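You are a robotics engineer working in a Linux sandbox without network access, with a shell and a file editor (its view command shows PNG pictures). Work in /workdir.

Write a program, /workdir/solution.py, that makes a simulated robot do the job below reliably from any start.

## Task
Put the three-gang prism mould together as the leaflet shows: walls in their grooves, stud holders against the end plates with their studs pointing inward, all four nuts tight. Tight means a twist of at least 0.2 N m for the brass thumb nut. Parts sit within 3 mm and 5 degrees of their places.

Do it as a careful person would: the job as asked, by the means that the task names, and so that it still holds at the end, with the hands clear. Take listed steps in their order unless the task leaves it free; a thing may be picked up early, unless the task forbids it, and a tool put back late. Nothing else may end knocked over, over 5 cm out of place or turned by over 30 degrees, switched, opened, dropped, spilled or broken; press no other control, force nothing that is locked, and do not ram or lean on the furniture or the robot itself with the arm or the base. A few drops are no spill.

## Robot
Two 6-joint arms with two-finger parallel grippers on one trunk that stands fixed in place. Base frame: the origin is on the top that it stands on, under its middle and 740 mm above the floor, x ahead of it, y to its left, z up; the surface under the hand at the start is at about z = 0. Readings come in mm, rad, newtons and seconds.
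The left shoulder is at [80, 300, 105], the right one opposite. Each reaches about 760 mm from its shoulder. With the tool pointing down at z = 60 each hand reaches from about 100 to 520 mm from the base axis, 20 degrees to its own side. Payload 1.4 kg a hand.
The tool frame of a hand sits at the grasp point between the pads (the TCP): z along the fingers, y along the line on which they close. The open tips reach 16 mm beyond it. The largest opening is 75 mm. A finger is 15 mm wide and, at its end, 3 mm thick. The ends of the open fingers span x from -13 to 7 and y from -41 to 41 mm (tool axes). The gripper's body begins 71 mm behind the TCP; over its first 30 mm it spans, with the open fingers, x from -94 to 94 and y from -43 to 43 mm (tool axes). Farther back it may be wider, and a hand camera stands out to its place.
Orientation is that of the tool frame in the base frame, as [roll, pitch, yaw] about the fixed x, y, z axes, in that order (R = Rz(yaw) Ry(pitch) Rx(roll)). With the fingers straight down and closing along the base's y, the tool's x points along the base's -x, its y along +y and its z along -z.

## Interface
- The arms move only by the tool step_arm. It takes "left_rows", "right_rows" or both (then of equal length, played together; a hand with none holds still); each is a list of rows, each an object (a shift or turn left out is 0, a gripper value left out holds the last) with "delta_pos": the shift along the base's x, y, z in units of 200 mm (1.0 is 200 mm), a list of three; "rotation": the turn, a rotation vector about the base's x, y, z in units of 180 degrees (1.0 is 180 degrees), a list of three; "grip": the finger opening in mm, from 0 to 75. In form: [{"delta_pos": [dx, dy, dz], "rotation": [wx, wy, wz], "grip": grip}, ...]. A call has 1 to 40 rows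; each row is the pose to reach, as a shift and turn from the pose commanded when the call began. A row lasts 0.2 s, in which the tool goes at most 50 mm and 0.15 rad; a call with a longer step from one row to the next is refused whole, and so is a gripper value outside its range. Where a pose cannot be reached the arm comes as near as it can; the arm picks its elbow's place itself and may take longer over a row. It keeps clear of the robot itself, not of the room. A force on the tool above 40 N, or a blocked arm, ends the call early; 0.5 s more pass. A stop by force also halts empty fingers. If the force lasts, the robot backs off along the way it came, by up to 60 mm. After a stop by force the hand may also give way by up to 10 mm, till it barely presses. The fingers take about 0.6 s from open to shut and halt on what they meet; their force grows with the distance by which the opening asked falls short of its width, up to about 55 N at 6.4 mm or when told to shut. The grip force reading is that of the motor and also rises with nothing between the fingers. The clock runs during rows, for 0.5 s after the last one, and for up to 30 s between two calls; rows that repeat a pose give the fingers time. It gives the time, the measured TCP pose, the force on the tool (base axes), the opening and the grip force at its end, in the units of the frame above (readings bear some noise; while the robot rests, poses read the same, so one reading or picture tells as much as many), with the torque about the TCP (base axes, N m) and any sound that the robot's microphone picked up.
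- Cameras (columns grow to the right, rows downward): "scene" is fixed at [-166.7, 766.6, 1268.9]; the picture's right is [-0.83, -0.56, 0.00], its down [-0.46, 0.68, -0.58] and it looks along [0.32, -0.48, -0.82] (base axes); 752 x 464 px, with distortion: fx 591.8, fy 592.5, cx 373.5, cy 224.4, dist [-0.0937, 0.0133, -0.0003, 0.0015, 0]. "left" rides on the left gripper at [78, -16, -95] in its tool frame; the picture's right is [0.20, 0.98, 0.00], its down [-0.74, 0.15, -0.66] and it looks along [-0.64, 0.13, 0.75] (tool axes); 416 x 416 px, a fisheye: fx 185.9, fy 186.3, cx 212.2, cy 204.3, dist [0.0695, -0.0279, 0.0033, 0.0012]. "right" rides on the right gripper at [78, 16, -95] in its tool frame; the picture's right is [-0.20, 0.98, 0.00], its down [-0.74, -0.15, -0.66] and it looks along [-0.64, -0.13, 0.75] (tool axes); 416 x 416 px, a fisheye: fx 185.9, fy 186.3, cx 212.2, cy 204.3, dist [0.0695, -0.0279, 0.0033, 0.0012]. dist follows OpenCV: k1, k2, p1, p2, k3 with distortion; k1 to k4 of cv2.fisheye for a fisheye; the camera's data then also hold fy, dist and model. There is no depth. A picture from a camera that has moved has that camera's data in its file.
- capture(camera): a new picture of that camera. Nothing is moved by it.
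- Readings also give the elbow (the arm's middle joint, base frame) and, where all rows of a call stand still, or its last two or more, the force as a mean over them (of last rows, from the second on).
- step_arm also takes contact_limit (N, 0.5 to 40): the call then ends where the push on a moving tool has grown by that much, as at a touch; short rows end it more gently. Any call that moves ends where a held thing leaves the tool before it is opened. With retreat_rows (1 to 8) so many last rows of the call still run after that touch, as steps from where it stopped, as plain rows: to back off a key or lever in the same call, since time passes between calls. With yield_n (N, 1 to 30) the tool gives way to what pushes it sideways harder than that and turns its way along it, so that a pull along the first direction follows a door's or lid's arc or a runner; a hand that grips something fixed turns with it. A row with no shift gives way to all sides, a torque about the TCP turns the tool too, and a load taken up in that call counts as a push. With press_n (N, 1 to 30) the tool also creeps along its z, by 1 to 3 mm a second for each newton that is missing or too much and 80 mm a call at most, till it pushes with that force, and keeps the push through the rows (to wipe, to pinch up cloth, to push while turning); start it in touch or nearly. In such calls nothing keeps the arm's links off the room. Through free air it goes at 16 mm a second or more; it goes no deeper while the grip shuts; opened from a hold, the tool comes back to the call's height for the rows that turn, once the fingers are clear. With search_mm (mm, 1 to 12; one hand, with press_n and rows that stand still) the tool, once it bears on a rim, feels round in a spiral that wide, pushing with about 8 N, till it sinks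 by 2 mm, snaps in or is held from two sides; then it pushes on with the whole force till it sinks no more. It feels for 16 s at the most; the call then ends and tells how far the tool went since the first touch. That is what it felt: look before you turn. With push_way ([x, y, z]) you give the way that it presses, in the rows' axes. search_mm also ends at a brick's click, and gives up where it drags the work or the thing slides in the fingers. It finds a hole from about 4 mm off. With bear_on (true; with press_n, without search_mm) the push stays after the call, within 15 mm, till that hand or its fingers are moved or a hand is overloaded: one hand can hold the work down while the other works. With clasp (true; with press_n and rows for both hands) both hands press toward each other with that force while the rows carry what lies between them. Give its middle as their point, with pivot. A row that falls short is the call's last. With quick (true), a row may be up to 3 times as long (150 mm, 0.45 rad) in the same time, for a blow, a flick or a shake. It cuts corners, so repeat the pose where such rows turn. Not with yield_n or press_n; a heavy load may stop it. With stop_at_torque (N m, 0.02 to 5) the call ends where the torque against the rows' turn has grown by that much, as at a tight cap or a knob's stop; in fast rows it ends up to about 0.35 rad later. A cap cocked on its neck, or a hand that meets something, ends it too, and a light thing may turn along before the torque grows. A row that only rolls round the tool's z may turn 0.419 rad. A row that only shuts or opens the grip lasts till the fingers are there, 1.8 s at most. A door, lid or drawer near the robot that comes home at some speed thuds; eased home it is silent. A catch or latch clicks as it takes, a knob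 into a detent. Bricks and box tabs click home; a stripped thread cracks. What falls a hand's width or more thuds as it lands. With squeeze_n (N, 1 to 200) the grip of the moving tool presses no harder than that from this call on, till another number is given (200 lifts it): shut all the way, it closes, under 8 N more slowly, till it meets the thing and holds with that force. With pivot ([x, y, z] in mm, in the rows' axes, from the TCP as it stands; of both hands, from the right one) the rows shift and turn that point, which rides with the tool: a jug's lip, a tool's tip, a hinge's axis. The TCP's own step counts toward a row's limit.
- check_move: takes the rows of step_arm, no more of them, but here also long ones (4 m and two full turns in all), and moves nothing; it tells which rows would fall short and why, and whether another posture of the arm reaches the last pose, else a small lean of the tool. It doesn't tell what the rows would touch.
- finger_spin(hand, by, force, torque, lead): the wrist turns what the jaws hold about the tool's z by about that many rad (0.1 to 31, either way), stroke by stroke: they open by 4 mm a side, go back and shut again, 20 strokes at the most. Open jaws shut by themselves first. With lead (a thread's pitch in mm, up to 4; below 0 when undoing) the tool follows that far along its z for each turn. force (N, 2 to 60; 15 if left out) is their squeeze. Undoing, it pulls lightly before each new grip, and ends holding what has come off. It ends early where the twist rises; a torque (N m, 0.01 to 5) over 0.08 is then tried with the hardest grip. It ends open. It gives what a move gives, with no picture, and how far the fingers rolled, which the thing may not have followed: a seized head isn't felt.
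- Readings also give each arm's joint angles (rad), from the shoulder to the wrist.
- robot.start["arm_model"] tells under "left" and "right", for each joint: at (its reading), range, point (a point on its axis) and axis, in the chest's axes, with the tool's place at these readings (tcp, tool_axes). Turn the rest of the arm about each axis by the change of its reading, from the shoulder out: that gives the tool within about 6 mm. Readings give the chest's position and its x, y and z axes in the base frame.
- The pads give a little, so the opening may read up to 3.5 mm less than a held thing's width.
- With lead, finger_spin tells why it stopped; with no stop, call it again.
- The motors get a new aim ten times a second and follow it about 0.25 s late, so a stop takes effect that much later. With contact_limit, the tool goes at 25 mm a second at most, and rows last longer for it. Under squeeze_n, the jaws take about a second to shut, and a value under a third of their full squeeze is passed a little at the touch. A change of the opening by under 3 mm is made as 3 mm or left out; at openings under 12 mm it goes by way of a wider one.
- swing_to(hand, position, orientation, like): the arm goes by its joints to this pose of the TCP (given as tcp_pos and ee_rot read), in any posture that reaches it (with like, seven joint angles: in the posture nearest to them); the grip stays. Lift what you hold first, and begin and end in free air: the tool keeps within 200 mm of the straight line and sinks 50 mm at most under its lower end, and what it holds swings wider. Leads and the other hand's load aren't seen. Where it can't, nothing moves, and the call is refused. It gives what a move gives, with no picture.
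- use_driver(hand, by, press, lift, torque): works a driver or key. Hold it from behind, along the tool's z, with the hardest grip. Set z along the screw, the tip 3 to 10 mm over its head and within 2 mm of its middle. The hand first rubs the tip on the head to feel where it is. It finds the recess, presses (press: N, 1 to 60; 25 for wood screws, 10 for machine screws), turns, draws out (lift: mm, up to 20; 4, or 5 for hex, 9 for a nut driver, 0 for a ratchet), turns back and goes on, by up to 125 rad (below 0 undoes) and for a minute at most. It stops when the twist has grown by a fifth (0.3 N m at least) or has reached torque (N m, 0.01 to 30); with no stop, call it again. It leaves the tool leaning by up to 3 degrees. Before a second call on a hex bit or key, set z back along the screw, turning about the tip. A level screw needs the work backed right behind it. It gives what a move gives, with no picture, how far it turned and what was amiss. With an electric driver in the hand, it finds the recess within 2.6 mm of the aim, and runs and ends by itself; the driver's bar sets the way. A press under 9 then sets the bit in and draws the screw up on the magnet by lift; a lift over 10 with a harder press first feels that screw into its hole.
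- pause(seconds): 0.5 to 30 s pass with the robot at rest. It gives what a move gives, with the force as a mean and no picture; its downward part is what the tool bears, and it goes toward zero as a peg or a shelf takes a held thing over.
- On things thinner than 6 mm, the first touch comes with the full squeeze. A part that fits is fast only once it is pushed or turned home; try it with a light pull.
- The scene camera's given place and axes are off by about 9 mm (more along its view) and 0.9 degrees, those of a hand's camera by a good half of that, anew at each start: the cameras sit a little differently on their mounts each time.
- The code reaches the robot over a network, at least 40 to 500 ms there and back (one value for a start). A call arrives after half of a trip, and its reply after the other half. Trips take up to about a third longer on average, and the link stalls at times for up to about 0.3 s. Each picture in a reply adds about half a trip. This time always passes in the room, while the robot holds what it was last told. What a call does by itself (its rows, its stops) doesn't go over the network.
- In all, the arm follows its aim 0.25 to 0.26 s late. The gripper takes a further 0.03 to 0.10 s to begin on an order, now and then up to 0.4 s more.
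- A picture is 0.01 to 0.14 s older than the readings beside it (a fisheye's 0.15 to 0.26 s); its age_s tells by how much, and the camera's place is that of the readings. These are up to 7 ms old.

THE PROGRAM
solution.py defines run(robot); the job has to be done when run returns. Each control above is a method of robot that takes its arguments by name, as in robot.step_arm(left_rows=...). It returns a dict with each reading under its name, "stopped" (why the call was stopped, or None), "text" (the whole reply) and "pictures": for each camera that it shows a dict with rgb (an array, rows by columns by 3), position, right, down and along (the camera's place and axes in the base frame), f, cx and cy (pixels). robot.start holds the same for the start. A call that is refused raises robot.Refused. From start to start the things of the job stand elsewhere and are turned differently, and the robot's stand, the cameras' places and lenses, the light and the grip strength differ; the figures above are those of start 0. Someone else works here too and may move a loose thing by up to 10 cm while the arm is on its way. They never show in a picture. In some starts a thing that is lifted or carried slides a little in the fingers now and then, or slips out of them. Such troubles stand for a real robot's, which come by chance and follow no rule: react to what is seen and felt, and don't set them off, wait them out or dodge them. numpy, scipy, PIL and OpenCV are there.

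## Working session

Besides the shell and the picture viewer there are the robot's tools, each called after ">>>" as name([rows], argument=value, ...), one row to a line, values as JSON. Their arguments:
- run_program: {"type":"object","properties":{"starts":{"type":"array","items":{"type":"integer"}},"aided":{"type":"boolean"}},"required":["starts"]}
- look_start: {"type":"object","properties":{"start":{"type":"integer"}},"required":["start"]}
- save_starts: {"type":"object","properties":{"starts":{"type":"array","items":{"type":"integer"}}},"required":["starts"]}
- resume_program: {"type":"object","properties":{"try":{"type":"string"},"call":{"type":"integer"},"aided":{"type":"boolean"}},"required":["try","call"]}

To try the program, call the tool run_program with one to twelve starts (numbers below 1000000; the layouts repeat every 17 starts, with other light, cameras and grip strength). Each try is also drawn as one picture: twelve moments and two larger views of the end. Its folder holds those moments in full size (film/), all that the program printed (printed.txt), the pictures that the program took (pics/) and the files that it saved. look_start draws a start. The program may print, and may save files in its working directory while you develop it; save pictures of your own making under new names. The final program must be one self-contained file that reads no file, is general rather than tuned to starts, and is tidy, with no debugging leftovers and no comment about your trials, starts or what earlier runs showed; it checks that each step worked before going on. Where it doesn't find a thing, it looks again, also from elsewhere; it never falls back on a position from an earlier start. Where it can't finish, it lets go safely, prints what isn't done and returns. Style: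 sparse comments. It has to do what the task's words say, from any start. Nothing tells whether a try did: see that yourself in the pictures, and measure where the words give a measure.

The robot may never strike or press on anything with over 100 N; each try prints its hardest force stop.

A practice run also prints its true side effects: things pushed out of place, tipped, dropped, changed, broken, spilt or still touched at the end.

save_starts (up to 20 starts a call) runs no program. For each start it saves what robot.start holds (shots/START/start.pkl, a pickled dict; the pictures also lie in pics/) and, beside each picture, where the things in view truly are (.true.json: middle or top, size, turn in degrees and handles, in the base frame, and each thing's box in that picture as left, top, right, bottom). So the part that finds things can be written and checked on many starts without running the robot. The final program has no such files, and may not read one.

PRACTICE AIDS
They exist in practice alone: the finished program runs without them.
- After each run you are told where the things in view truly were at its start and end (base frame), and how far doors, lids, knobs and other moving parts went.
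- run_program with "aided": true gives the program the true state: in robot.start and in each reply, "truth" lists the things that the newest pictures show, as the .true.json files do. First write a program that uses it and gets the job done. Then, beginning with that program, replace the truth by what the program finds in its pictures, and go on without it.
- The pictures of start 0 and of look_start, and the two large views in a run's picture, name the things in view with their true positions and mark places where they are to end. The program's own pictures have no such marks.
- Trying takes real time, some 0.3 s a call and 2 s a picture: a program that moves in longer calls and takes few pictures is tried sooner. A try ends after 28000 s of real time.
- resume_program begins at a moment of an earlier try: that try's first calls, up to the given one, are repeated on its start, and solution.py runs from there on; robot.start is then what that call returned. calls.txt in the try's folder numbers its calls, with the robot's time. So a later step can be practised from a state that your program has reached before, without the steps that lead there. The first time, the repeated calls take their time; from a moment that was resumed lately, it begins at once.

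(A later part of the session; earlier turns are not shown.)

>>> run_program(starts=[50,51,52,53,54,55,56,57,58,59,60,61])

```text
start 50: the program ran to its end; ended at 1308 s after 912 calls; force stops 0; side effects: none; picture: runs/036_start50/film.png
truly, at the start (base frame, mm): studded base plate middle [379.0, -35.0, 34.0], turned -85.0 degrees; grooved end plate middle [150.0, 479.0, 20.0], turned -137.0 degrees; grooved end plate middle [343.0, 395.0, 20.0], turned 109.0 degrees; mould wall middle [206.0, 256.0, 20.0], turned -85.0 degrees; mould wall middle [302.0, 229.0, 20.0], turned -77.0 degrees; mould wall middle [358.0, 240.0, 20.0], turned -89.0 degrees; mould wall middle [492.0, 314.0, 20.0], turned -16.0 degrees; brass stud holder middle [268.0, -239.0, 28.0], turned -86.0 degrees; brass stud holder middle [272.0, -299.0, 28.0], turned -86.0 degrees; brass stud holder middle [277.0, -358.0, 28.0], turned -86.0 degrees; brass stud holder middle [339.0, -219.0, 28.0], turned 94.0 degrees; brass stud holder middle [343.0, -279.0, 28.0], turned 94.0 degrees; brass stud holder middle [347.0, -338.0, 28.0], turned 94.0 degrees; blue clamp bar middle [516.0, -392.0, 5.0], turned 122.0 degrees; blue clamp bar middle [82.0, -424.0, 5.0], turned 100.0 degrees; brass thumb nut middle [64.0, 105.0, 8.0], turned 67.0 degrees
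truly, at the end (base frame, mm): studded base plate middle [379.0, -35.0, 34.0], turned -85.0 degrees; grooved end plate middle [387.0, -129.0, 30.0], turned -85.0 degrees; grooved end plate middle [371.0, 59.0, 30.0], turned 95.0 degrees; mould wall middle [304.0, -41.0, 30.0], turned -85.0 degrees; mould wall middle [454.0, -28.0, 30.0], turned -85.0 degrees; mould wall middle [354.0, -37.0, 30.0], turned -85.0 degrees; mould wall middle [404.0, -33.0, 30.0], turned -85.0 degrees; brass stud holder middle [422.0, 46.0, 30.0], turned -85.0 degrees; brass stud holder middle [372.0, 41.0, 30.0], turned -85.0 degrees; brass stud holder middle [322.0, 36.0, 30.0], turned -85.0 degrees; brass stud holder middle [385.0, -111.0, 30.0], turned 95.0 degrees; brass stud holder middle [436.0, -106.0, 30.0], turned 95.0 degrees; blue clamp bar middle [371.0, 60.0, 55.0], turned 96.0 degrees; blue clamp bar middle [82.0, -424.0, 5.0], turned 100.0 degrees; brass thumb nut middle [194.0, 74.0, 8.0], turned -127.0 degrees; brass thumb nut middle [150.0, -127.0, 8.0], turned -115.0 degrees
The mould is not finished: the fingers missed the clamp bar.
Not in place: 1 x clamp bar
Not in place and tight: 4 x thumb nut

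start 51: the program ran to its end; ended at 2393 s after 1124 calls; force stops 0; side effects: none; picture: runs/036_start51/film.png
truly, at the start (base frame, mm): studded base plate middle [385.0, -34.0, 34.0], turned -96.0 degrees; grooved end plate middle [460.0, 462.0, 20.0], turned 65.0 degrees; grooved end plate middle [245.0, 380.0, 20.0], turned -90.0 degrees; mould wall middle [199.0, 246.0, 20.0], turned -115.0 degrees; mould wall middle [278.0, 263.0, 20.0], turned -80.0 degrees; mould wall middle [338.0, 222.0, 20.0], turned -91.0 degrees; mould wall middle [442.0, 245.0, 20.0], turned 120.0 degrees; brass stud holder middle [244.0, -222.0, 28.0], turned -93.0 degrees; brass stud holder middle [241.0, -282.0, 28.0], turned -93.0 degrees; brass stud holder middle [238.0, -342.0, 28.0], turned -93.0 degrees; brass stud holder middle [316.0, -211.0, 28.0], turned 87.0 degrees; brass stud holder middle [313.0, -271.0, 28.0], turned 87.0 degrees; brass stud holder middle [310.0, -331.0, 28.0], turned 87.0 degrees; blue clamp bar middle [388.0, -407.0, 5.0], turned -91.0 degrees; blue clamp bar middle [295.0, -561.0, 5.0], turned 117.0 degrees; brass thumb nut middle [138.0, 49.0, 8.0], turned 83.0 degrees
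truly, at the end (base frame, mm): studded base plate middle [385.0, -34.0, 34.0], turned -96.0 degrees; grooved end plate middle [395.0, 60.0, 30.0], turned 84.0 degrees; grooved end plate middle [376.0, -128.0, 30.0], turned -96.0 degrees; mould wall middle [311.0, -26.0, 30.0], turned 84.0 degrees; mould wall middle [361.0, -31.0, 30.0], turned -96.0 degrees; mould wall middle [461.0, -42.0, 30.0], turned 84.0 degrees; mould wall middle [411.0, -37.0, 30.0], turned 84.0 degrees; brass stud holder middle [394.0, 42.0, 30.0], turned -96.0 degrees; brass stud holder middle [378.0, -110.0, 30.0], turned 84.0 degrees; brass stud holder middle [329.0, -104.0, 30.0], turned 84.0 degrees; brass stud holder middle [429.0, -115.0, 30.0], turned 84.0 degrees; brass stud holder middle [444.0, 36.0, 30.0], turned -96.0 degrees; brass stud holder middle [344.0, 47.0, 30.0], turned -96.0 degrees; blue clamp bar middle [396.0, 61.0, 55.0], turned -95.0 degrees; blue clamp bar middle [376.0, -129.0, 55.0], turned 84.0 degrees; brass thumb nut middle [345.0, 66.0, 68.0], turned 171.0 degrees
The mould is put together and its four nuts are tight.

start 52: the program ran to its end; ended at 509 s after 176 calls; force stops 0; side effects: none; picture: runs/036_start52/film.png
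truly, at the start (base frame, mm): studded base plate middle [401.0, 137.0, 34.0], turned -139.0 degrees; grooved end plate middle [713.0, 519.0, 20.0], turned 61.0 degrees; grooved end plate middle [693.0, 444.0, 20.0], turned 49.0 degrees; mould wall middle [492.0, 458.0, 20.0], turned -155.0 degrees; mould wall middle [546.0, 399.0, 20.0], turned -136.0 degrees; mould wall middle [567.0, 313.0, 20.0], turned -132.0 degrees; mould wall middle [715.0, 258.0, 20.0], turned 168.0 degrees; brass stud holder middle [137.0, 232.0, 20.0], turned 159.0 degrees; brass stud holder middle [149.0, 12.0, 28.0], turned -139.0 degrees; brass stud holder middle [104.0, -28.0, 28.0], turned -139.0 degrees; brass stud holder middle [253.0, 6.0, 28.0], turned 41.0 degrees; brass stud holder middle [207.0, -33.0, 28.0], turned 41.0 degrees; brass stud holder middle [162.0, -72.0, 28.0], turned 41.0 degrees; blue clamp bar middle [189.0, -180.0, 5.0], turned 141.0 degrees; blue clamp bar middle [-41.0, -87.0, 5.0], turned 45.0 degrees; brass thumb nut middle [345.0, 411.0, 8.0], turned 59.0 degrees
truly, at the end (base frame, mm): studded base plate middle [401.0, 137.0, 34.0], turned -139.0 degrees; grooved end plate middle [713.0, 519.0, 20.0], turned 61.0 degrees; grooved end plate middle [693.0, 444.0, 20.0], turned 49.0 degrees; mould wall middle [492.0, 458.0, 20.0], turned -155.0 degrees; mould wall middle [546.0, 399.0, 20.0], turned -136.0 degrees; mould wall middle [567.0, 313.0, 20.0], turned -132.0 degrees; mould wall middle [715.0, 258.0, 20.0], turned 168.0 degrees; brass stud holder middle [137.0, 232.0, 20.0], turned 159.0 degrees; brass stud holder middle [149.0, 12.0, 28.0], turned -139.0 degrees; brass stud holder middle [104.0, -28.0, 28.0], turned -139.0 degrees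; brass stud holder middle [253.0, 6.0, 28.0], turned 41.0 degrees; brass stud holder middle [207.0, -33.0, 28.0], turned 41.0 degrees; brass stud holder middle [162.0, -72.0, 28.0], turned 41.0 degrees; blue clamp bar middle [189.0, -180.0, 5.0], turned 141.0 degrees; blue clamp bar middle [-41.0, -87.0, 5.0], turned 45.0 degrees; brass thumb nut middle [345.0, 411.0, 8.0], turned 59.0 degrees
The mould is not finished: there is no end plate in sight that can be brought to its place.
Not in place: 2 x end plate
Not in place: 4 x wall
Not in place: 6 x stud holder
Not in place: 2 x clamp bar
Not in place and tight: 4 x thumb nut

start 53: the program ran to its end; ended at 2087 s after 1052 calls; force stops 0; side effects: none; picture: runs/036_start53/film.png
truly, at the start (base frame, mm): studded base plate middle [366.0, -28.0, 34.0], turned -95.0 degrees; grooved end plate middle [260.0, 481.0, 20.0], turned 111.0 degrees; grooved end plate middle [332.0, 383.0, 20.0], turned 76.0 degrees; mould wall middle [242.0, 239.0, 20.0], turned -71.0 degrees; mould wall middle [312.0, 236.0, 20.0], turned -91.0 degrees; mould wall middle [379.0, 222.0, 20.0], turned -88.0 degrees; mould wall middle [512.0, 271.0, 20.0], turned 41.0 degrees; brass stud holder middle [270.0, -226.0, 28.0], turned -100.0 degrees; brass stud holder middle [259.0, -285.0, 28.0], turned -100.0 degrees; brass stud holder middle [248.0, -344.0, 28.0], turned -100.0 degrees; brass stud holder middle [343.0, -225.0, 28.0], turned 80.0 degrees; brass stud holder middle [333.0, -284.0, 28.0], turned 80.0 degrees; brass stud holder middle [322.0, -343.0, 28.0], turned 80.0 degrees; blue clamp bar middle [312.0, -446.0, 5.0], turned 76.0 degrees; blue clamp bar middle [416.0, -279.0, 5.0],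 turned 6.0 degrees; brass thumb nut middle [117.0, 81.0, 8.0], turned -120.0 degrees
truly, at the end (base frame, mm): studded base plate middle [366.0, -28.0, 34.0], turned -95.0 degrees; grooved end plate middle [375.0, 67.0, 30.0], turned 85.0 degrees; grooved end plate middle [358.0, -122.0, 30.0], turned -95.0 degrees; mould wall middle [392.0, -30.0, 30.0], turned -95.0 degrees; mould wall middle [341.0, -26.0, 30.0], turned -95.0 degrees; mould wall middle [291.0, -21.0, 30.0], turned -95.0 degrees; mould wall middle [441.0, -35.0, 30.0], turned -95.0 degrees; brass stud holder middle [373.0, 48.0, 30.0], turned -95.0 degrees; brass stud holder middle [323.0, 53.0, 30.0], turned -95.0 degrees; brass stud holder middle [310.0, -99.0, 30.0], turned 85.0 degrees; brass stud holder middle [360.0, -104.0, 30.0], turned 85.0 degrees; brass stud holder middle [410.0, -108.0, 30.0], turned 85.0 degrees; brass stud holder middle [423.0, 43.0, 30.0], turned -95.0 degrees; blue clamp bar middle [375.0, 67.0, 55.0], turned 86.0 degrees; blue clamp bar middle [357.0, -122.0, 55.0], turned -95.0 degrees; brass thumb nut middle [324.0, 71.0, 68.0], turned -35.0 degrees
The mould is put together and its four nuts are tight.

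start 54: the program ran to its end; ended at 1515 s after 793 calls; force stops 0; side effects: none; picture: runs/036_start54/film.png
truly, at the start (base frame, mm): studded base plate middle [385.0, -78.0, 34.0], turned -84.0 degrees; grooved end plate middle [397.0, 420.0, 20.0], turned 52.0 degrees; grooved end plate middle [231.0, 317.0, 20.0], turned 84.0 degrees; mould wall middle [217.0, 189.0, 20.0], turned -82.0 degrees; mould wall middle [288.0, 167.0, 20.0], turned -108.0 degrees; mould wall middle [361.0, 164.0, 20.0], turned -85.0 degrees; mould wall middle [531.0, 253.0, 20.0], turned -120.0 degrees; brass stud holder middle [304.0, -280.0, 28.0], turned -88.0 degrees; brass stud holder middle [306.0, -340.0, 28.0], turned -88.0 degrees; brass stud holder middle [307.0, -400.0, 28.0], turned -88.0 degrees; brass stud holder middle [376.0, -263.0, 28.0], turned 92.0 degrees; brass stud holder middle [377.0, -323.0, 28.0], turned 92.0 degrees; brass stud holder middle [435.0, -348.0, 12.0], turned 160.0 degrees; blue clamp bar middle [443.0, -501.0, 5.0], turned -92.0 degrees; blue clamp bar middle [182.0, -573.0, 5.0], turned 7.0 degrees; brass thumb nut middle [137.0, -57.0, 8.0], turned -148.0 degrees
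truly, at the end (base frame, mm): studded base plate middle [385.0, -78.0, 34.0], turned -84.0 degrees; grooved end plate middle [376.0, 15.0, 30.0], turned 96.0 degrees; grooved end plate middle [396.0, -173.0, 30.0], turned -84.0 degrees; mould wall middle [411.0, -76.0, 30.0], turned -84.0 degrees; mould wall middle [461.0, -71.0, 30.0], turned -84.0 degrees; mould wall middle [361.0, -82.0, 30.0], turned -84.0 degrees; mould wall middle [311.0, -87.0, 30.0], turned 96.0 degrees; brass stud holder middle [377.0, -3.0, 30.0], turned -84.0 degrees; brass stud holder middle [335.0, -135.0, 20.0], turned -170.0 degrees; brass stud holder middle [444.0, -149.0, 30.0], turned 97.0 degrees; brass stud holder middle [393.0, -155.0, 30.0], turned 96.0 degrees; blue clamp bar middle [443.0, -501.0, 5.0], turned -92.0 degrees; blue clamp bar middle [182.0, -573.0, 5.0], turned 7.0 degrees; brass thumb nut middle [137.0, -57.0, 8.0], turned -148.0 degrees; brass thumb nut middle [238.0, -16.0, 8.0], turned 89.0 degrees; brass thumb nut middle [206.0, -104.0, 8.0], turned 167.0 degrees
The mould is not finished: there is no stud holder in sight that can be brought to its place.
Not in place: 1 x stud holder
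Not in place: 2 x clamp bar
Not in place and tight: 4 x thumb nut

start 55: the program ran to its end; ended at 2201 s after 1060 calls; force stops 0; side effects: none; picture: runs/036_start55/film.png
truly, at the start (base frame, mm): studded base plate middle [323.0, -59.0, 34.0], turned -88.0 degrees; grooved end plate middle [267.0, 428.0, 20.0], turned -44.0 degrees; grooved end plate middle [248.0, 313.0, 20.0], turned 88.0 degrees; mould wall middle [190.0, 152.0, 20.0], turned -85.0 degrees; mould wall middle [274.0, 177.0, 20.0], turned -86.0 degrees; mould wall middle [318.0, 183.0, 20.0], turned -88.0 degrees; mould wall middle [403.0, 184.0, 20.0], turned -80.0 degrees; brass stud holder middle [315.0, -251.0, 28.0], turned -114.0 degrees; brass stud holder middle [291.0, -306.0, 28.0], turned -114.0 degrees; brass stud holder middle [267.0, -360.0, 28.0], turned -114.0 degrees; brass stud holder middle [387.0, -266.0, 28.0], turned 66.0 degrees; brass stud holder middle [363.0, -321.0, 28.0], turned 66.0 degrees; brass stud holder middle [338.0, -376.0, 28.0], turned 66.0 degrees; blue clamp bar middle [234.0, -616.0, 5.0], turned 103.0 degrees; blue clamp bar middle [155.0, -490.0, 5.0], turned -108.0 degrees; brass thumb nut middle [96.0, 75.0, 8.0], turned -20.0 degrees
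truly, at the end (base frame, mm): studded base plate middle [323.0, -59.0, 34.0], turned -88.0 degrees; grooved end plate middle [327.0, -154.0, 30.0], turned -88.0 degrees; grooved end plate middle [320.0, 35.0, 30.0], turned 92.0 degrees; mould wall middle [399.0, -57.0, 30.0], turned -88.0 degrees; mould wall middle [348.0, -59.0, 30.0], turned -88.0 degrees; mould wall middle [298.0, -60.0, 30.0], turned -88.0 degrees; mould wall middle [248.0, -62.0, 30.0], turned -88.0 degrees; brass stud holder middle [271.0, 15.0, 30.0], turned -88.0 degrees; brass stud holder middle [276.0, -138.0, 30.0], turned 92.0 degrees; brass stud holder middle [326.0, -135.0, 30.0], turned 92.0 degrees; brass stud holder middle [376.0, -134.0, 30.0], turned 92.0 degrees; blue clamp bar middle [326.0, -155.0, 55.0], turned 92.0 degrees; blue clamp bar middle [321.0, 35.0, 55.0], turned -88.0 degrees; brass thumb nut middle [270.0, 34.0, 68.0], turned 43.0 degrees; brass thumb nut middle [370.0, 38.0, 68.0], turned 93.0 degrees; brass thumb nut middle [277.0, -156.0, 68.0], turned 133.0 degrees
The mould is put together and its four nuts are tight.

start 56: the program ran to its end; ended at 1994 s after 1005 calls; force stops 0; side effects: none; picture: runs/036_start56/film.png
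truly, at the start (base frame, mm): studded base plate middle [366.0, -35.0, 34.0], turned -89.0 degrees; grooved end plate middle [298.0, 498.0, 20.0], turned 120.0 degrees; grooved end plate middle [415.0, 410.0, 20.0], turned 88.0 degrees; mould wall middle [187.0, 226.0, 20.0], turned -102.0 degrees; mould wall middle [297.0, 248.0, 20.0], turned -101.0 degrees; mould wall middle [370.0, 248.0, 20.0], turned -95.0 degrees; mould wall middle [466.0, 208.0, 20.0], turned -103.0 degrees; brass stud holder middle [311.0, -225.0, 28.0], turned -94.0 degrees; brass stud holder middle [307.0, -285.0, 28.0], turned -94.0 degrees; brass stud holder middle [303.0, -344.0, 28.0], turned -94.0 degrees; brass stud holder middle [384.0, -215.0, 28.0], turned 86.0 degrees; brass stud holder middle [380.0, -275.0, 28.0], turned 86.0 degrees; brass stud holder middle [410.0, -345.0, 20.0], turned 162.0 degrees; blue clamp bar middle [253.0, -431.0, 5.0], turned 96.0 degrees; blue clamp bar middle [275.0, -538.0, 5.0], turned -125.0 degrees; brass thumb nut middle [266.0, 122.0, 8.0], turned 89.0 degrees
truly, at the end (base frame, mm): studded base plate middle [366.0, -35.0, 34.0], turned -89.0 degrees; grooved end plate middle [364.0, 59.0, 30.0], turned 91.0 degrees; grooved end plate middle [367.0, -130.0, 30.0], turned -89.0 degrees; mould wall middle [341.0, -36.0, 30.0], turned -89.0 degrees; mould wall middle [390.0, -35.0, 30.0], turned -89.0 degrees; mould wall middle [441.0, -34.0, 30.0], turned -89.0 degrees; mould wall middle [290.0, -37.0, 30.0], turned 91.0 degrees; brass stud holder middle [414.0, 42.0, 30.0], turned -89.0 degrees; brass stud holder middle [314.0, 40.0, 30.0], turned -89.0 degrees; brass stud holder middle [365.0, 41.0, 30.0], turned -89.0 degrees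; brass stud holder middle [367.0, -111.0, 30.0], turned 91.0 degrees; brass stud holder middle [416.0, -111.0, 30.0], turned 91.0 degrees; brass stud holder middle [317.0, -112.0, 30.0], turned 91.0 degrees; blue clamp bar middle [368.0, -130.0, 55.0], turned 91.0 degrees; blue clamp bar middle [365.0, 60.0, 55.0], turned -88.0 degrees; brass thumb nut middle [314.0, 59.0, 68.0], turned -136.0 degrees
The mould is put together and its four nuts are tight.

start 57: the program ran to its end; ended at 1937 s after 1089 calls; force stops 0; side effects: none; picture: runs/036_start57/film.png
truly, at the start (base frame, mm): studded base plate middle [386.0, -104.0, 34.0], turned -93.0 degrees; grooved end plate middle [445.0, 369.0, 20.0], turned -120.0 degrees; grooved end plate middle [240.0, 296.0, 20.0], turned 73.0 degrees; mould wall middle [224.0, 118.0, 20.0], turned 107.0 degrees; mould wall middle [314.0, 138.0, 20.0], turned -85.0 degrees; mould wall middle [354.0, 158.0, 20.0], turned -94.0 degrees; mould wall middle [527.0, 148.0, 20.0], turned 29.0 degrees; brass stud holder middle [325.0, -323.0, 28.0], turned -104.0 degrees; brass stud holder middle [310.0, -382.0, 28.0], turned -104.0 degrees; brass stud holder middle [295.0, -440.0, 28.0], turned -104.0 degrees; brass stud holder middle [398.0, -327.0, 28.0], turned 76.0 degrees; brass stud holder middle [383.0, -385.0, 28.0], turned 76.0 degrees; brass stud holder middle [368.0, -443.0, 28.0], turned 76.0 degrees; blue clamp bar middle [320.0, -557.0, 5.0], turned 105.0 degrees; blue clamp bar middle [337.0, -644.0, 5.0], turned 93.0 degrees; brass thumb nut middle [198.0, 0.0, 8.0], turned 5.0 degrees
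truly, at the end (base frame, mm): studded base plate middle [386.0, -104.0, 34.0], turned -93.0 degrees; grooved end plate middle [391.0, -9.0, 30.0], turned 87.0 degrees; grooved end plate middle [382.0, -199.0, 30.0], turned -93.0 degrees; mould wall middle [461.0, -108.0, 30.0], turned 87.0 degrees; mould wall middle [411.0, -106.0, 30.0], turned 87.0 degrees; mould wall middle [361.0, -103.0, 30.0], turned 87.0 degrees; mould wall middle [311.0, -100.0, 30.0], turned -93.0 degrees; brass stud holder middle [390.0, -28.0, 30.0], turned -93.0 degrees; brass stud holder middle [440.0, -30.0, 30.0], turned -93.0 degrees; brass stud holder middle [382.0, -180.0, 30.0], turned 87.0 degrees; brass stud holder middle [433.0, -183.0, 30.0], turned 87.0 degrees; brass stud holder middle [332.0, -177.0, 30.0], turned 87.0 degrees; blue clamp bar middle [391.0, -9.0, 55.0], turned 88.0 degrees; blue clamp bar middle [382.0, -199.0, 55.0], turned 87.0 degrees; brass thumb nut middle [441.0, -11.0, 68.0], turned -46.0 degrees; brass thumb nut middle [341.0, -6.0, 68.0], turned -155.0 degrees
The mould is put together and its four nuts are tight.

start 58: the program ran to its end; ended at 2037 s after 1098 calls; force stops 0; side effects: none; picture: runs/036_start58/film.png
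truly, at the start (base frame, mm): studded base plate middle [387.0, -43.0, 34.0], turned -96.0 degrees; grooved end plate middle [421.0, 497.0, 20.0], turned 110.0 degrees; grooved end plate middle [269.0, 420.0, 20.0], turned 87.0 degrees; mould wall middle [247.0, 289.0, 20.0], turned -95.0 degrees; mould wall middle [331.0, 253.0, 20.0], turned -91.0 degrees; mould wall middle [374.0, 249.0, 20.0], turned -86.0 degrees; mould wall middle [466.0, 271.0, 20.0], turned 101.0 degrees; brass stud holder middle [197.0, -184.0, 20.0], turned 104.0 degrees; brass stud holder middle [252.0, -339.0, 28.0], turned -87.0 degrees; brass stud holder middle [255.0, -399.0, 28.0], turned -87.0 degrees; brass stud holder middle [320.0, -261.0, 28.0], turned 93.0 degrees; brass stud holder middle [323.0, -321.0, 28.0], turned 93.0 degrees; brass stud holder middle [326.0, -381.0, 28.0], turned 93.0 degrees; blue clamp bar middle [434.0, -468.0, 5.0], turned -28.0 degrees; blue clamp bar middle [247.0, -518.0, 5.0], turned -65.0 degrees; brass thumb nut middle [142.0, 173.0, 8.0], turned 120.0 degrees
truly, at the end (base frame, mm): studded base plate middle [387.0, -43.0, 34.0], turned -96.0 degrees; grooved end plate middle [377.0, -138.0, 30.0], turned -96.0 degrees; grooved end plate middle [397.0, 51.0, 30.0], turned 84.0 degrees; mould wall middle [362.0, -41.0, 30.0], turned 84.0 degrees; mould wall middle [462.0, -52.0, 30.0], turned -96.0 degrees; mould wall middle [412.0, -47.0, 30.0], turned -96.0 degrees; mould wall middle [312.0, -35.0, 30.0], turned 84.0 degrees; brass stud holder middle [345.0, 37.0, 30.0], turned -96.0 degrees; brass stud holder middle [395.0, 32.0, 30.0], turned -96.0 degrees; brass stud holder middle [444.0, 27.0, 30.0], turned -96.0 degrees; brass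 stud holder middle [429.0, -125.0, 30.0], turned 84.0 degrees; brass stud holder middle [379.0, -119.0, 30.0], turned 84.0 degrees; brass stud holder middle [329.0, -114.0, 30.0], turned 84.0 degrees; blue clamp bar middle [377.0, -138.0, 55.0], turned 84.0 degrees; blue clamp bar middle [397.0, 51.0, 55.0], turned -95.0 degrees; brass thumb nut middle [427.0, -143.0, 68.0], turned 92.0 degrees
The mould is put together and its four nuts are tight.

start 59: the program ran to its end; ended at 2167 s after 1199 calls; force stops 0; side effects: none; picture: runs/036_start59/film.png
truly, at the start (base frame, mm): studded base plate middle [383.0, 91.0, 34.0], turned -93.0 degrees; grooved end plate middle [322.0, 568.0, 20.0], turned -109.0 degrees; grooved end plate middle [258.0, 482.0, 20.0], turned 71.0 degrees; mould wall middle [225.0, 271.0, 20.0], turned -106.0 degrees; mould wall middle [308.0, 332.0, 20.0], turned -91.0 degrees; mould wall middle [372.0, 332.0, 20.0], turned -75.0 degrees; mould wall middle [488.0, 482.0, 20.0], turned -48.0 degrees; brass stud holder middle [236.0, -183.0, 28.0], turned -83.0 degrees; brass stud holder middle [243.0, -243.0, 28.0], turned -83.0 degrees; brass stud holder middle [250.0, -302.0, 28.0], turned -83.0 degrees; brass stud holder middle [306.0, -160.0, 28.0], turned 97.0 degrees; brass stud holder middle [313.0, -219.0, 28.0], turned 97.0 degrees; brass stud holder middle [320.0, -279.0, 28.0], turned 97.0 degrees; blue clamp bar middle [326.0, -476.0, 5.0], turned 85.0 degrees; blue clamp bar middle [390.0, -381.0, 5.0], turned -89.0 degrees; brass thumb nut middle [163.0, 158.0, 8.0], turned 21.0 degrees
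truly, at the end (base frame, mm): studded base plate middle [383.0, 91.0, 34.0], turned -93.0 degrees; grooved end plate middle [379.0, -4.0, 30.0], turned -93.0 degrees; grooved end plate middle [388.0, 186.0, 30.0], turned 88.0 degrees; mould wall middle [359.0, 92.0, 30.0], turned 88.0 degrees; mould wall middle [459.0, 87.0, 30.0], turned -93.0 degrees; mould wall middle [409.0, 90.0, 30.0], turned 87.0 degrees; mould wall middle [308.0, 94.0, 30.0], turned 87.0 degrees; brass stud holder middle [437.0, 165.0, 30.0], turned -93.0 degrees; brass stud holder middle [431.0, 13.0, 30.0], turned 87.0 degrees; brass stud holder middle [336.0, 169.0, 30.0], turned -92.0 degrees; brass stud holder middle [387.0, 167.0, 30.0], turned -92.0 degrees; brass stud holder middle [381.0, 15.0, 30.0], turned 87.0 degrees; brass stud holder middle [331.0, 17.0, 30.0], turned 87.0 degrees; blue clamp bar middle [388.0, 187.0, 55.0], turned 87.0 degrees; blue clamp bar middle [379.0, -4.0, 55.0], turned -92.0 degrees; brass thumb nut middle [437.0, 184.0, 68.0], turned 98.0 degrees
The mould is put together and its four nuts are tight.

start 60: the program ran to its end; ended at 2159 s after 1051 calls; force stops 0; side effects: none; picture: runs/036_start60/film.png
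truly, at the start (base frame, mm): studded base plate middle [328.0, -38.0, 34.0], turned -79.0 degrees; grooved end plate middle [164.0, 449.0, 20.0], turned -107.0 degrees; grooved end plate middle [356.0, 400.0, 20.0], turned 87.0 degrees; mould wall middle [146.0, 207.0, 20.0], turned -96.0 degrees; mould wall middle [229.0, 221.0, 20.0], turned -88.0 degrees; mould wall middle [338.0, 258.0, 20.0], turned -58.0 degrees; mould wall middle [445.0, 238.0, 20.0], turned -93.0 degrees; brass stud holder middle [246.0, -250.0, 28.0], turned -84.0 degrees; brass stud holder middle [252.0, -310.0, 28.0], turned -84.0 degrees; brass stud holder middle [258.0, -370.0, 28.0], turned -84.0 degrees; brass stud holder middle [316.0, -228.0, 28.0], turned 96.0 degrees; brass stud holder middle [322.0, -288.0, 28.0], turned 96.0 degrees; brass stud holder middle [328.0, -348.0, 28.0], turned 96.0 degrees; blue clamp bar middle [465.0, -439.0, 5.0], turned 112.0 degrees; blue clamp bar middle [264.0, -490.0, 5.0], turned 106.0 degrees; brass thumb nut middle [38.0, 138.0, 8.0], turned -66.0 degrees
truly, at the end (base frame, mm): studded base plate middle [327.0, -38.0, 34.0], turned -79.0 degrees; grooved end plate middle [345.0, -131.0, 30.0], turned -80.0 degrees; grooved end plate middle [310.0, 55.0, 30.0], turned 100.0 degrees; mould wall middle [254.0, -52.0, 30.0], turned 100.0 degrees; mould wall middle [352.0, -34.0, 30.0], turned -80.0 degrees; mould wall middle [402.0, -25.0, 30.0], turned -80.0 degrees; mould wall middle [303.0, -43.0, 30.0], turned -80.0 degrees; brass stud holder middle [264.0, 27.0, 30.0], turned -79.0 degrees; brass stud holder middle [314.0, 37.0, 30.0], turned -80.0 degrees; brass stud holder middle [341.0, -113.0, 30.0], turned 100.0 degrees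; brass stud holder middle [391.0, -104.0, 30.0], turned 100.0 degrees; brass stud holder middle [292.0, -122.0, 30.0], turned 100.0 degrees; blue clamp bar middle [345.0, -132.0, 55.0], turned 101.0 degrees; blue clamp bar middle [311.0, 55.0, 55.0], turned 102.0 degrees; brass thumb nut middle [261.0, 46.0, 68.0], turned 34.0 degrees; brass thumb nut middle [394.0, -122.0, 68.0], turned -140.0 degrees
The mould is put together and its four nuts are tight.

start 61: the program ran to its end; ended at 2282 s after 1015 calls; force stops 0; side effects: none; picture: runs/036_start61/film.png
truly, at the start (base frame, mm): studded base plate middle [354.0, -44.0, 34.0], turned -82.0 degrees; grooved end plate middle [215.0, 496.0, 20.0], turned -50.0 degrees; grooved end plate middle [357.0, 394.0, 20.0], turned 84.0 degrees; mould wall middle [261.0, 224.0, 20.0], turned -100.0 degrees; mould wall middle [304.0, 206.0, 20.0], turned -90.0 degrees; mould wall middle [335.0, 260.0, 20.0], turned -88.0 degrees; mould wall middle [454.0, 291.0, 20.0], turned -141.0 degrees; brass stud holder middle [267.0, -243.0, 28.0], turned -91.0 degrees; brass stud holder middle [266.0, -303.0, 28.0], turned -91.0 degrees; brass stud holder middle [266.0, -363.0, 28.0], turned -91.0 degrees; brass stud holder middle [339.0, -229.0, 28.0], turned 89.0 degrees; brass stud holder middle [339.0, -289.0, 28.0], turned 89.0 degrees; brass stud holder middle [477.0, -378.0, 20.0], turned -44.0 degrees; blue clamp bar middle [177.0, -440.0, 5.0], turned -89.0 degrees; blue clamp bar middle [367.0, -514.0, 5.0], turned 39.0 degrees; brass thumb nut middle [128.0, 48.0, 8.0], turned 168.0 degrees
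truly, at the end (base frame, mm): studded base plate middle [354.0, -44.0, 34.0], turned -82.0 degrees; grooved end plate middle [367.0, -138.0, 30.0], turned -82.0 degrees; grooved end plate middle [341.0, 50.0, 30.0], turned 98.0 degrees; mould wall middle [379.0, -40.0, 30.0], turned -82.0 degrees; mould wall middle [329.0, -47.0, 30.0], turned -82.0 degrees; mould wall middle [280.0, -54.0, 30.0], turned -82.0 degrees; mould wall middle [428.0, -34.0, 30.0], turned 98.0 degrees; brass stud holder middle [294.0, 25.0, 30.0], turned -82.0 degrees; brass stud holder middle [365.0, -119.0, 30.0], turned 98.0 degrees; brass stud holder middle [415.0, -112.0, 30.0], turned 98.0 degrees; brass stud holder middle [315.0, -126.0, 30.0], turned 98.0 degrees; blue clamp bar middle [367.0, -138.0, 55.0], turned -82.0 degrees; blue clamp bar middle [341.0, 50.0, 55.0], turned 99.0 degrees; brass thumb nut middle [390.0, 58.0, 68.0], turned -91.0 degrees; brass thumb nut middle [291.0, 43.0, 68.0], turned -2.0 degrees; brass thumb nut middle [417.0, -130.0, 68.0], turned -53.0 degrees
The mould is put together and its four nuts are tight.
```

```bash
cd /workdir; for s in 50 51 52 53 54 55 56 57 58 59 60 61; do echo "== $s: $(grep -c PLAN runs/036_start$s/log.txt) plans"; grep -E "TROUBLE|SET UP|STOPPED|LOST|MOVED|leant|other arm|cpu|CRASH" runs/036_start$s/log.txt | cut -c1-150 | head -30; done
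```

```text
== 50: 29 plans
[623 1039s] LOST bar [  88.51 -430.93    0.  ]
[623 1039s] TROUBLE the fingers missed the clamp bar
[649 1063s] LOST bar [  88.   -430.92    0.  ]
[649 1063s] TROUBLE the fingers missed the clamp bar
[675 1086s] LOST bar [  88.06 -430.98    0.  ]
[675 1086s] TROUBLE the fingers missed the clamp bar
[701 1109s] LOST bar [  88.42 -430.86    0.  ]
[701 1109s] TROUBLE the fingers missed the clamp bar
[727 1132s] LOST bar [  88.25 -431.03    0.  ]
[727 1132s] TROUBLE the fingers missed the clamp bar
[753 1155s] LOST bar [  88.55 -430.82    0.  ]
[753 1155s] TROUBLE the fingers missed the clamp bar
[779 1179s] LOST bar [  85.7  -431.44    0.  ]
[779 1179s] TROUBLE the fingers missed the clamp bar
[805 1203s] LOST bar [  87.62 -431.36    0.  ]
[805 1203s] TROUBLE the fingers missed the clamp bar
[831 1227s] LOST bar [  87.66 -431.11    0.  ]
[831 1227s] TROUBLE the fingers missed the clamp bar
[857 1251s] LOST bar [  87.73 -431.21    0.  ]
[857 1251s] TROUBLE the fingers missed the clamp bar
[883 1276s] LOST bar [  87.39 -431.81    0.  ]
[883 1276s] TROUBLE the fingers missed the clamp bar
[909 1302s] LOST bar [  87.66 -430.79    0.  ]
[909 1302s] TROUBLE the fingers missed the clamp bar
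[912 1308s] END cpu 136.13 real 1892.17
== 51: 25 plans
[630 1308s] STOPPED stopped in row 9 (right hand): the held thing left the tool; the commanded pose is now the measured one
[631 1309s] TROUBLE stopped in row 9 (right hand): the held thing left the tool; the commanded pose is now the measured one
[631 1309s] LOST bar [ 395.17 -413.05   37.44]
[762 1606s] STOPPED stopped in row 3 (left hand): the torque grew by the amount asked; the commanded pose is now the measured one
[892 1892s] STOPPED stopped in row 4 (left hand): the torque grew by the amount asked; the commanded pose is now the measured one
[983 2096s] STOPPED stopped in row 3 (right hand): the torque grew by the amount asked; the commanded pose is now the measured one
[1074 2305s] STOPPED stopped in row 6 (right hand): the torque grew by the amount asked; the commanded pose is now the measured one
[1124 2393s] END cpu 179.12 real 4051.12
== 52: 0 plans
[176 509s] END cpu 114.29 real 703.48
== 53: 21 plans
[698 1376s] STOPPED stopped in row 10 (left hand): the torque grew by the amount asked; the commanded pose is now the measured one
[802 1596s] STOPPED stopped in row 5 (left hand): the torque grew by the amount asked; the commanded pose is now the measured one
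[888 1781s] STOPPED stopped in row 10 (right hand): the torque grew by the amount asked; the commanded pose is now the measured one
[992 1994s] STOPPED stopped in row 3 (right hand): the torque grew by the amount asked; the commanded pose is now the measured one
[1052 2087s] END cpu 161.67 real 3681.12
== 54: 20 plans
[135 269s] STOPPED stopped in row 5 (left hand): the held thing left the tool; the commanded pose is now the measured one
[136 270s] TROUBLE stopped in row 5 (left hand): the held thing left the tool; the commanded pose is now the measured one
[136 270s] LOST end [ 172.1  -135.14   26.25]
[151 295s] STOPPED stopped in row 7 (right hand): the held thing left the tool; the commanded pose is now the measured one
[152 296s] TROUBLE stopped in row 7 (right hand): the held thing left the tool; the commanded pose is now the measured one
[152 296s] LOST end [ 172.44 -121.41   36.42]
[357 629s] STOPPED stopped in row 5 (right hand): the held thing left the tool; the commanded pose is now the measured one
[358 630s] TROUBLE stopped in row 5 (right hand): the held thing left the tool; the commanded pose is now the measured one
[358 630s] LOST wall [270.16  73.01 130.09]
[483 820s] STOPPED stopped in row 12 (right hand): the held thing left the tool; the commanded pose is now the measured one
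[484 821s] TROUBLE stopped in row 12 (right hand): the held thing left the tool; the commanded pose is now the measured one
[484 821s] LOST holder [ 384.01 -105.45   94.64]
[793 1515s] END cpu 207.05 real 2056.31
== 55: 19 plans
[617 1245s] SET UP [ 84. -50.] [2.18 3.01]
[709 1460s] STOPPED stopped in row 2 (left hand): the torque grew by the amount asked; the commanded pose is now the measured one
[815 1696s] STOPPED stopped in row 4 (left hand): the torque grew by the amount asked; the commanded pose is now the measured one
[904 1895s] STOPPED stopped in row 3 (right hand): the torque grew by the amount asked; the commanded pose is now the measured one
[997 2099s] STOPPED stopped in row 6 (right hand): the torque grew by the amount asked; the commanded pose is now the measured one
[1060 2200s] END cpu 140.55 real 3909.88
== 56: 19 plans
[654 1276s] STOPPED stopped in row 3 (left hand): the torque grew by the amount asked; the commanded pose is now the measured one
[765 1508s] STOPPED stopped in row 4 (left hand): the torque grew by the amount asked; the commanded pose is now the measured one
[856 1707s] STOPPED stopped in row 3 (right hand): the torque grew by the amount asked; the commanded pose is now the measured one
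[946 1897s] STOPPED stopped in row 3 (right hand): the torque grew by the amount asked; the commanded pose is now the measured one
[1005 1993s] END cpu 128.48 real 3519.57
== 57: 22 plans
[717 1257s] STOPPED stopped in row 5 (right hand): the torque grew by the amount asked; the commanded pose is now the measured one
[850 1508s] STOPPED stopped in row 5 (right hand): the torque grew by the amount asked; the commanded pose is now the measured one
[939 1681s] STOPPED stopped in row 3 (right hand): the torque grew by the amount asked; the commanded pose is now the measured one
[1037 1873s] STOPPED stopped in row 3 (right hand): the torque grew by the amount asked; the commanded pose is now the measured one
[1089 1937s] END cpu 142.06 real 3629.84
== 58: 23 plans
[712 1312s] STOPPED stopped in row 4 (left hand): the torque grew by the amount asked; the commanded pose is now the measured one
[846 1563s] STOPPED stopped in row 5 (left hand): the torque grew by the amount asked; the commanded pose is now the measured one
[937 1747s] STOPPED stopped in row 3 (right hand): the torque grew by the amount asked; the commanded pose is now the measured one
[1049 1962s] STOPPED stopped in row 6 (right hand): the torque grew by the amount asked; the commanded pose is now the measured one
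[1098 2036s] END cpu 166.39 real 3730.96
== 59: 27 plans
[182 343s] STOPPED stopped in row 5 (left hand): the held thing left the tool; the commanded pose is now the measured one
[183 344s] TROUBLE stopped in row 5 (left hand): the held thing left the tool; the commanded pose is now the measured one
[183 344s] LOST wall [374.74 331.31 115.19]
[307 548s] STOPPED stopped in row 5 (left hand): the held thing left the tool; the commanded pose is now the measured one
[308 548s] TROUBLE stopped in row 5 (left hand): the held thing left the tool; the commanded pose is now the measured one
[308 548s] LOST holder [233.5   30.66  87.15]
[831 1506s] STOPPED stopped in row 6 (left hand): the torque grew by the amount asked; the commanded pose is now the measured one
[832 1507s] STOPPED stopped (left hand): the held thing left the tool; the commanded pose is now the measured one
[922 1681s] STOPPED stopped in row 3 (left hand): the torque grew by the amount asked; the commanded pose is now the measured one
[1013 1858s] STOPPED stopped in row 3 (left hand): the torque grew by the amount asked; the commanded pose is now the measured one
[1148 2099s] STOPPED stopped in row 5 (left hand): the torque grew by the amount asked; the commanded pose is now the measured one
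[1199 2167s] END cpu 187.78 real 3754.38
== 60: 22 plans
[614 1202s] LOST nut [ 30.66 137.7    0.  ]
[693 1392s] STOPPED stopped in row 2 (left hand): the torque grew by the amount asked; the commanded pose is now the measured one
[786 1603s] STOPPED stopped in row 3 (left hand): the torque grew by the amount asked; the commanded pose is now the measured one
[901 1853s] STOPPED stopped in row 2 (right hand): the torque grew by the amount asked; the commanded pose is now the measured one
[1001 2074s] STOPPED stopped in row 3 (right hand): the torque grew by the amount asked; the commanded pose is now the measured one
[1051 2159s] END cpu 159.12 real 3998.88
== 61: 20 plans
[672 1490s] STOPPED stopped in row 3 (left hand): the torque grew by the amount asked; the commanded pose is now the measured one
[770 1726s] STOPPED stopped in row 3 (left hand): the torque grew by the amount asked; the commanded pose is now the measured one
[859 1937s] STOPPED stopped in row 10 (right hand): the torque grew by the amount asked; the commanded pose is now the measured one
[964 2187s] STOPPED stopped in row 6 (right hand): the torque grew by the amount asked; the commanded pose is now the measured one
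[1015 2282s] END cpu 129.01 real 3960.38
```

```bash
cd /workdir; grep -n "" runs/036_start50/log.txt | sed -n '/\[59[0-9] /,/\[650 /p' | cut -c1-220 | head -90; ls runs/036_start50/dbg | grep jpg | awk -F_ '$1>=605 && $1<=650' | tr '\n' ' '
```

```text
717:[590 1000s] held [ 0.43  0.06 -0.38 -0.01  0.1   0.01] 0.91 93.74 at [ 6.47  0.17 17.62]
718:[590 1000s] mould [0.03 0.18 0.37] [-0.05 -0.03  0.06] 0.89 414.44
719:[590 1000s] OFFSET [-1.33 -1.05 19.34] [0.03 0.01 0.  ] [ 0.2  1.7 -2.4]
720:[592 1002s] held [ 0.45  0.06 -0.4   0.01  0.1   0.  ] 0.89 93.87 at [ 6.45  0.17 17.62]
721:[592 1002s] mould [ 0.16 -0.1  -0.35] [ 0.06  0.02 -0.02] 0.89 416.12
722:[592 1002s] OFFSET [-0.01 -1.06 20.55] [-0.04  0.09  0.14] [ 0.2 -0.2 -2.7]
723:[594 1004s] held [ 0.42  0.06 -0.36  0.01  0.08  0.01] 0.91 93.74 at [ 6.48  0.16 17.61]
724:[594 1004s] mould [-0.05 -0.21 -0.06] [-0.06 -0.02  0.04] 0.90 415.78
725:[594 1004s] OFFSET [-1.51 -0.1  20.38] [ 0.07  0.06 -0.14] [-2.5 -1.8 -3.8]
726:[597 1014s] held [-0.31  0.03 -0.33  0.08  1.24  0.14] 0.76 95.30 at [ 6.44  0.16 17.65]
727:[597 1014s] mould [-0.7  -0.12  0.5 ] [ 0.08 -0.05  0.01] 0.90 368.40
728:[597 1014s] OFFSET [-0.1  -0.69  0.67] [ 0.55 -0.98  0.27] [-0.6  1.2 -0.8]
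729:[597 1014s] RESULT bar 0 0 [-0.1  -0.69  0.67] [ 0.55 -0.98  0.27]
730:[599 1016s]   reach [ 0.41  0.24  0.28  0.13 -0.09 -0.03]
731:[600 1016s] mould [0.57 1.97 2.28] [ 0.29 -0.37  0.1 ] 0.86 466.07
732:[600 1016s] INSPECT bar [-1.4  -0.45  1.34] [-0.05  0.25  0.2 ] 0.86 113.22
733:[600 1016s] CHECKPOINT 600
734:[600 1016s] PLAN bar 2.95 right [  85.79 -430.56    0.  ] [ 0.1   0.   -0.99] [ 393.14 -130.65   50.  ] True [2.95]
735:[601 1018s] route right 2 1.50 0
736:[602 1022s] TEXT right hand out of reach, approached as far as the arm can: row 20 (row 20: the arm would meet the robot's body; short by 8.0 mm and 0.0 rad)
737:[604 1023s] review bar True 0.65 [0.9] 89.78 [ 2.61 -0.4   3.9 ]
738:[604 1023s] sight bar [-0.04 -0.02  3.65] [-0.21  1.05  0.01] 1.00 89.84
739:[605 1024s] TEXT right hand out of reach, approached as far as the arm can: row 2 (row 2: the arm would meet the robot's body; short by 7.0 mm and 0.0 rad)
740:[606 1025s]   reach [-10.55   6.42 -14.47   0.38   0.26   0.5 ]
741:[607 1025s] sight bar [-0.11  0.11  0.34] [-0.09  0.34 -0.03] 1.00 89.29
742:[608 1026s] TEXT right hand out of reach, approached as far as the arm can: row 2 (row 2: the arm would meet the robot's body; short by 11.0 mm and 0.0 rad)
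743:[610 1028s] TEXT right hand out of reach, approached as far as the arm can: row 2 (row 2: the arm would meet the robot's body; short by 11.0 mm and 0.017 rad)
744:[612 1030s] TEXT right hand out of reach, approached as far as the arm can: row 2 (row 2: the arm would meet the robot's body; short by 10.0 mm and 0.0 rad)
745:[613 1031s]   reach [-10.61   8.35 -31.95   0.66   0.78   0.56]
746:[614 1031s] sight bar [-0.04 -0.24  0.19] [-0.03  0.11 -0.01] 0.99 89.56
747:[614 1031s] before closing [-10.63   8.11 -31.77]
748:[615 1032s] TEXT right hand out of reach, approached as far as the arm can: row 2 (row 2: the arm would meet the robot's body; short by 9.0 mm and 0.0 rad)
749:[617 1034s] TEXT right hand out of reach, approached as far as the arm can: row 2 (row 2: the arm would meet the robot's body; short by 9.0 mm and 0.017 rad)
750:[619 1036s] TEXT right hand out of reach, approached as far as the arm can: row 2 (row 2: the arm would meet the robot's body; short by 9.0 mm and 0.017 rad)
751:[620 1037s]   reach [ -9.92   8.99 -29.72   0.85   0.98   0.73]
752:[621 1037s] sight bar [0.08 0.24 0.09] [-0.02  0.03 -0.05] 0.98 90.03
753:[621 1037s] before closing [ -9.83   9.23 -29.63]
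754:[622 1038s] closed 0.00 45.00
755:[623 1039s] LOST bar [  88.51 -430.93    0.  ]
756:[623 1039s] TROUBLE the fingers missed the clamp bar
757:[623 1039s] CHECKPOINT 623
758:[624 1041s]   reach [-0.14 -0.51 -0.24  0.29  0.07 -0.09]
759:[624 1041s] route right 2 1.50 0
760:[626 1043s] explore 6.89 11.00
761:[626 1043s] found bar [  87. -431.    0.]
762:[626 1043s] weighed bar [0.82] 99.26 [  87. -431.    3.] 10 [-0.01 -0.    1.  ]
763:[626 1043s] PLAN bar 6.87 right [  87.45 -431.39    0.  ] [ 0.1   0.   -0.99] [ 393.14 -130.65   50.  ] True [6.87]
764:[627 1044s] route right 2 1.50 0
765:[628 1046s] TEXT right hand out of reach, approached as far as the arm can: row 6 (row 6: the arm would meet the robot's body; short by 17.0 mm and 0.105 rad)
766:[630 1047s] review bar True 0.70 [0.87] 92.50 [0.41 0.38 4.54]
767:[630 1047s] sight bar [ 0.09 -0.12  3.89] [-0.45  1.09  0.05] 0.99 92.63
768:[631 1048s] TEXT right hand out of reach, approached as far as the arm can: row 2 (row 2: the arm would meet the robot's body; short by 6.0 mm and 0.035 rad)
769:[632 1049s]   reach [ -2.35   6.55 -30.85   2.66   4.25   6.06]
770:[633 1049s] sight bar [-0.13  0.15  0.53] [-0.17  0.4  -0.02] 0.99 93.68
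771:[634 1050s] TEXT right hand out of reach, approached as far as the arm can: row 2 (row 2: the arm would meet the robot's body; short by 10.0 mm and 0.035 rad)
772:[636 1052s] TEXT right hand out of reach, approached as far as the arm can: row 2 (row 2: the arm would meet the robot's body; short by 9.0 mm and 0.035 rad)
773:[638 1054s] TEXT right hand out of reach, approached as far as the arm can: row 2 (row 2: the arm would meet the robot's body; short by 9.0 mm and 0.035 rad)
774:[639 1055s]   reach [ -3.04   7.29 -44.76   2.2    4.56   5.72]
775:[640 1055s] sight bar [ 0.11 -0.07  0.16] [-0.12  0.2  -0.03] 0.98 94.72
776:[640 1055s] before closing [ -2.88   7.26 -44.6 ]
777:[641 1056s] TEXT right hand out of reach, approached as far as the arm can: row 2 (row 2: the arm would meet the robot's body; short by 10.0 mm and 0.035 rad)
778:[643 1058s] TEXT right hand out of reach, approached as far as the arm can: row 2 (row 2: the arm would meet the robot's body; short by 10.0 mm and 0.035 rad)
779:[645 1060s] TEXT right hand out of reach, approached as far as the arm can: row 2 (row 2: the arm would meet the robot's body; short by 10.0 mm and 0.035 rad)
780:[646 1061s]   reach [ -3.19   7.24 -43.29   1.65   4.59   5.5 ]
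781:[647 1061s] sight bar [-0.02  0.06  0.09] [-0.08  0.06  0.03] 0.98 94.23
782:[647 1061s] before closing [ -3.2    7.32 -43.2 ]
783:[648 1062s] closed 0.00 44.80
784:[649 1063s] LOST bar [  88.   -430.92    0.  ]
785:[649 1063s] TROUBLE the fingers missed the clamp bar
786:[649 1063s] CHECKPOINT 649
787:[650 1064s]   reach [ 0.11 -1.21  0.54  0.16 -0.03 -0.06]
0607_sight_bar.jpg 0614_sight_bar.jpg 0621_sight_bar.jpg 0626_survey.jpg 0630_sight_bar.jpg 0633_sight_bar.jpg 0640_sight_bar.jpg 0647_sight_bar.jpg 
```

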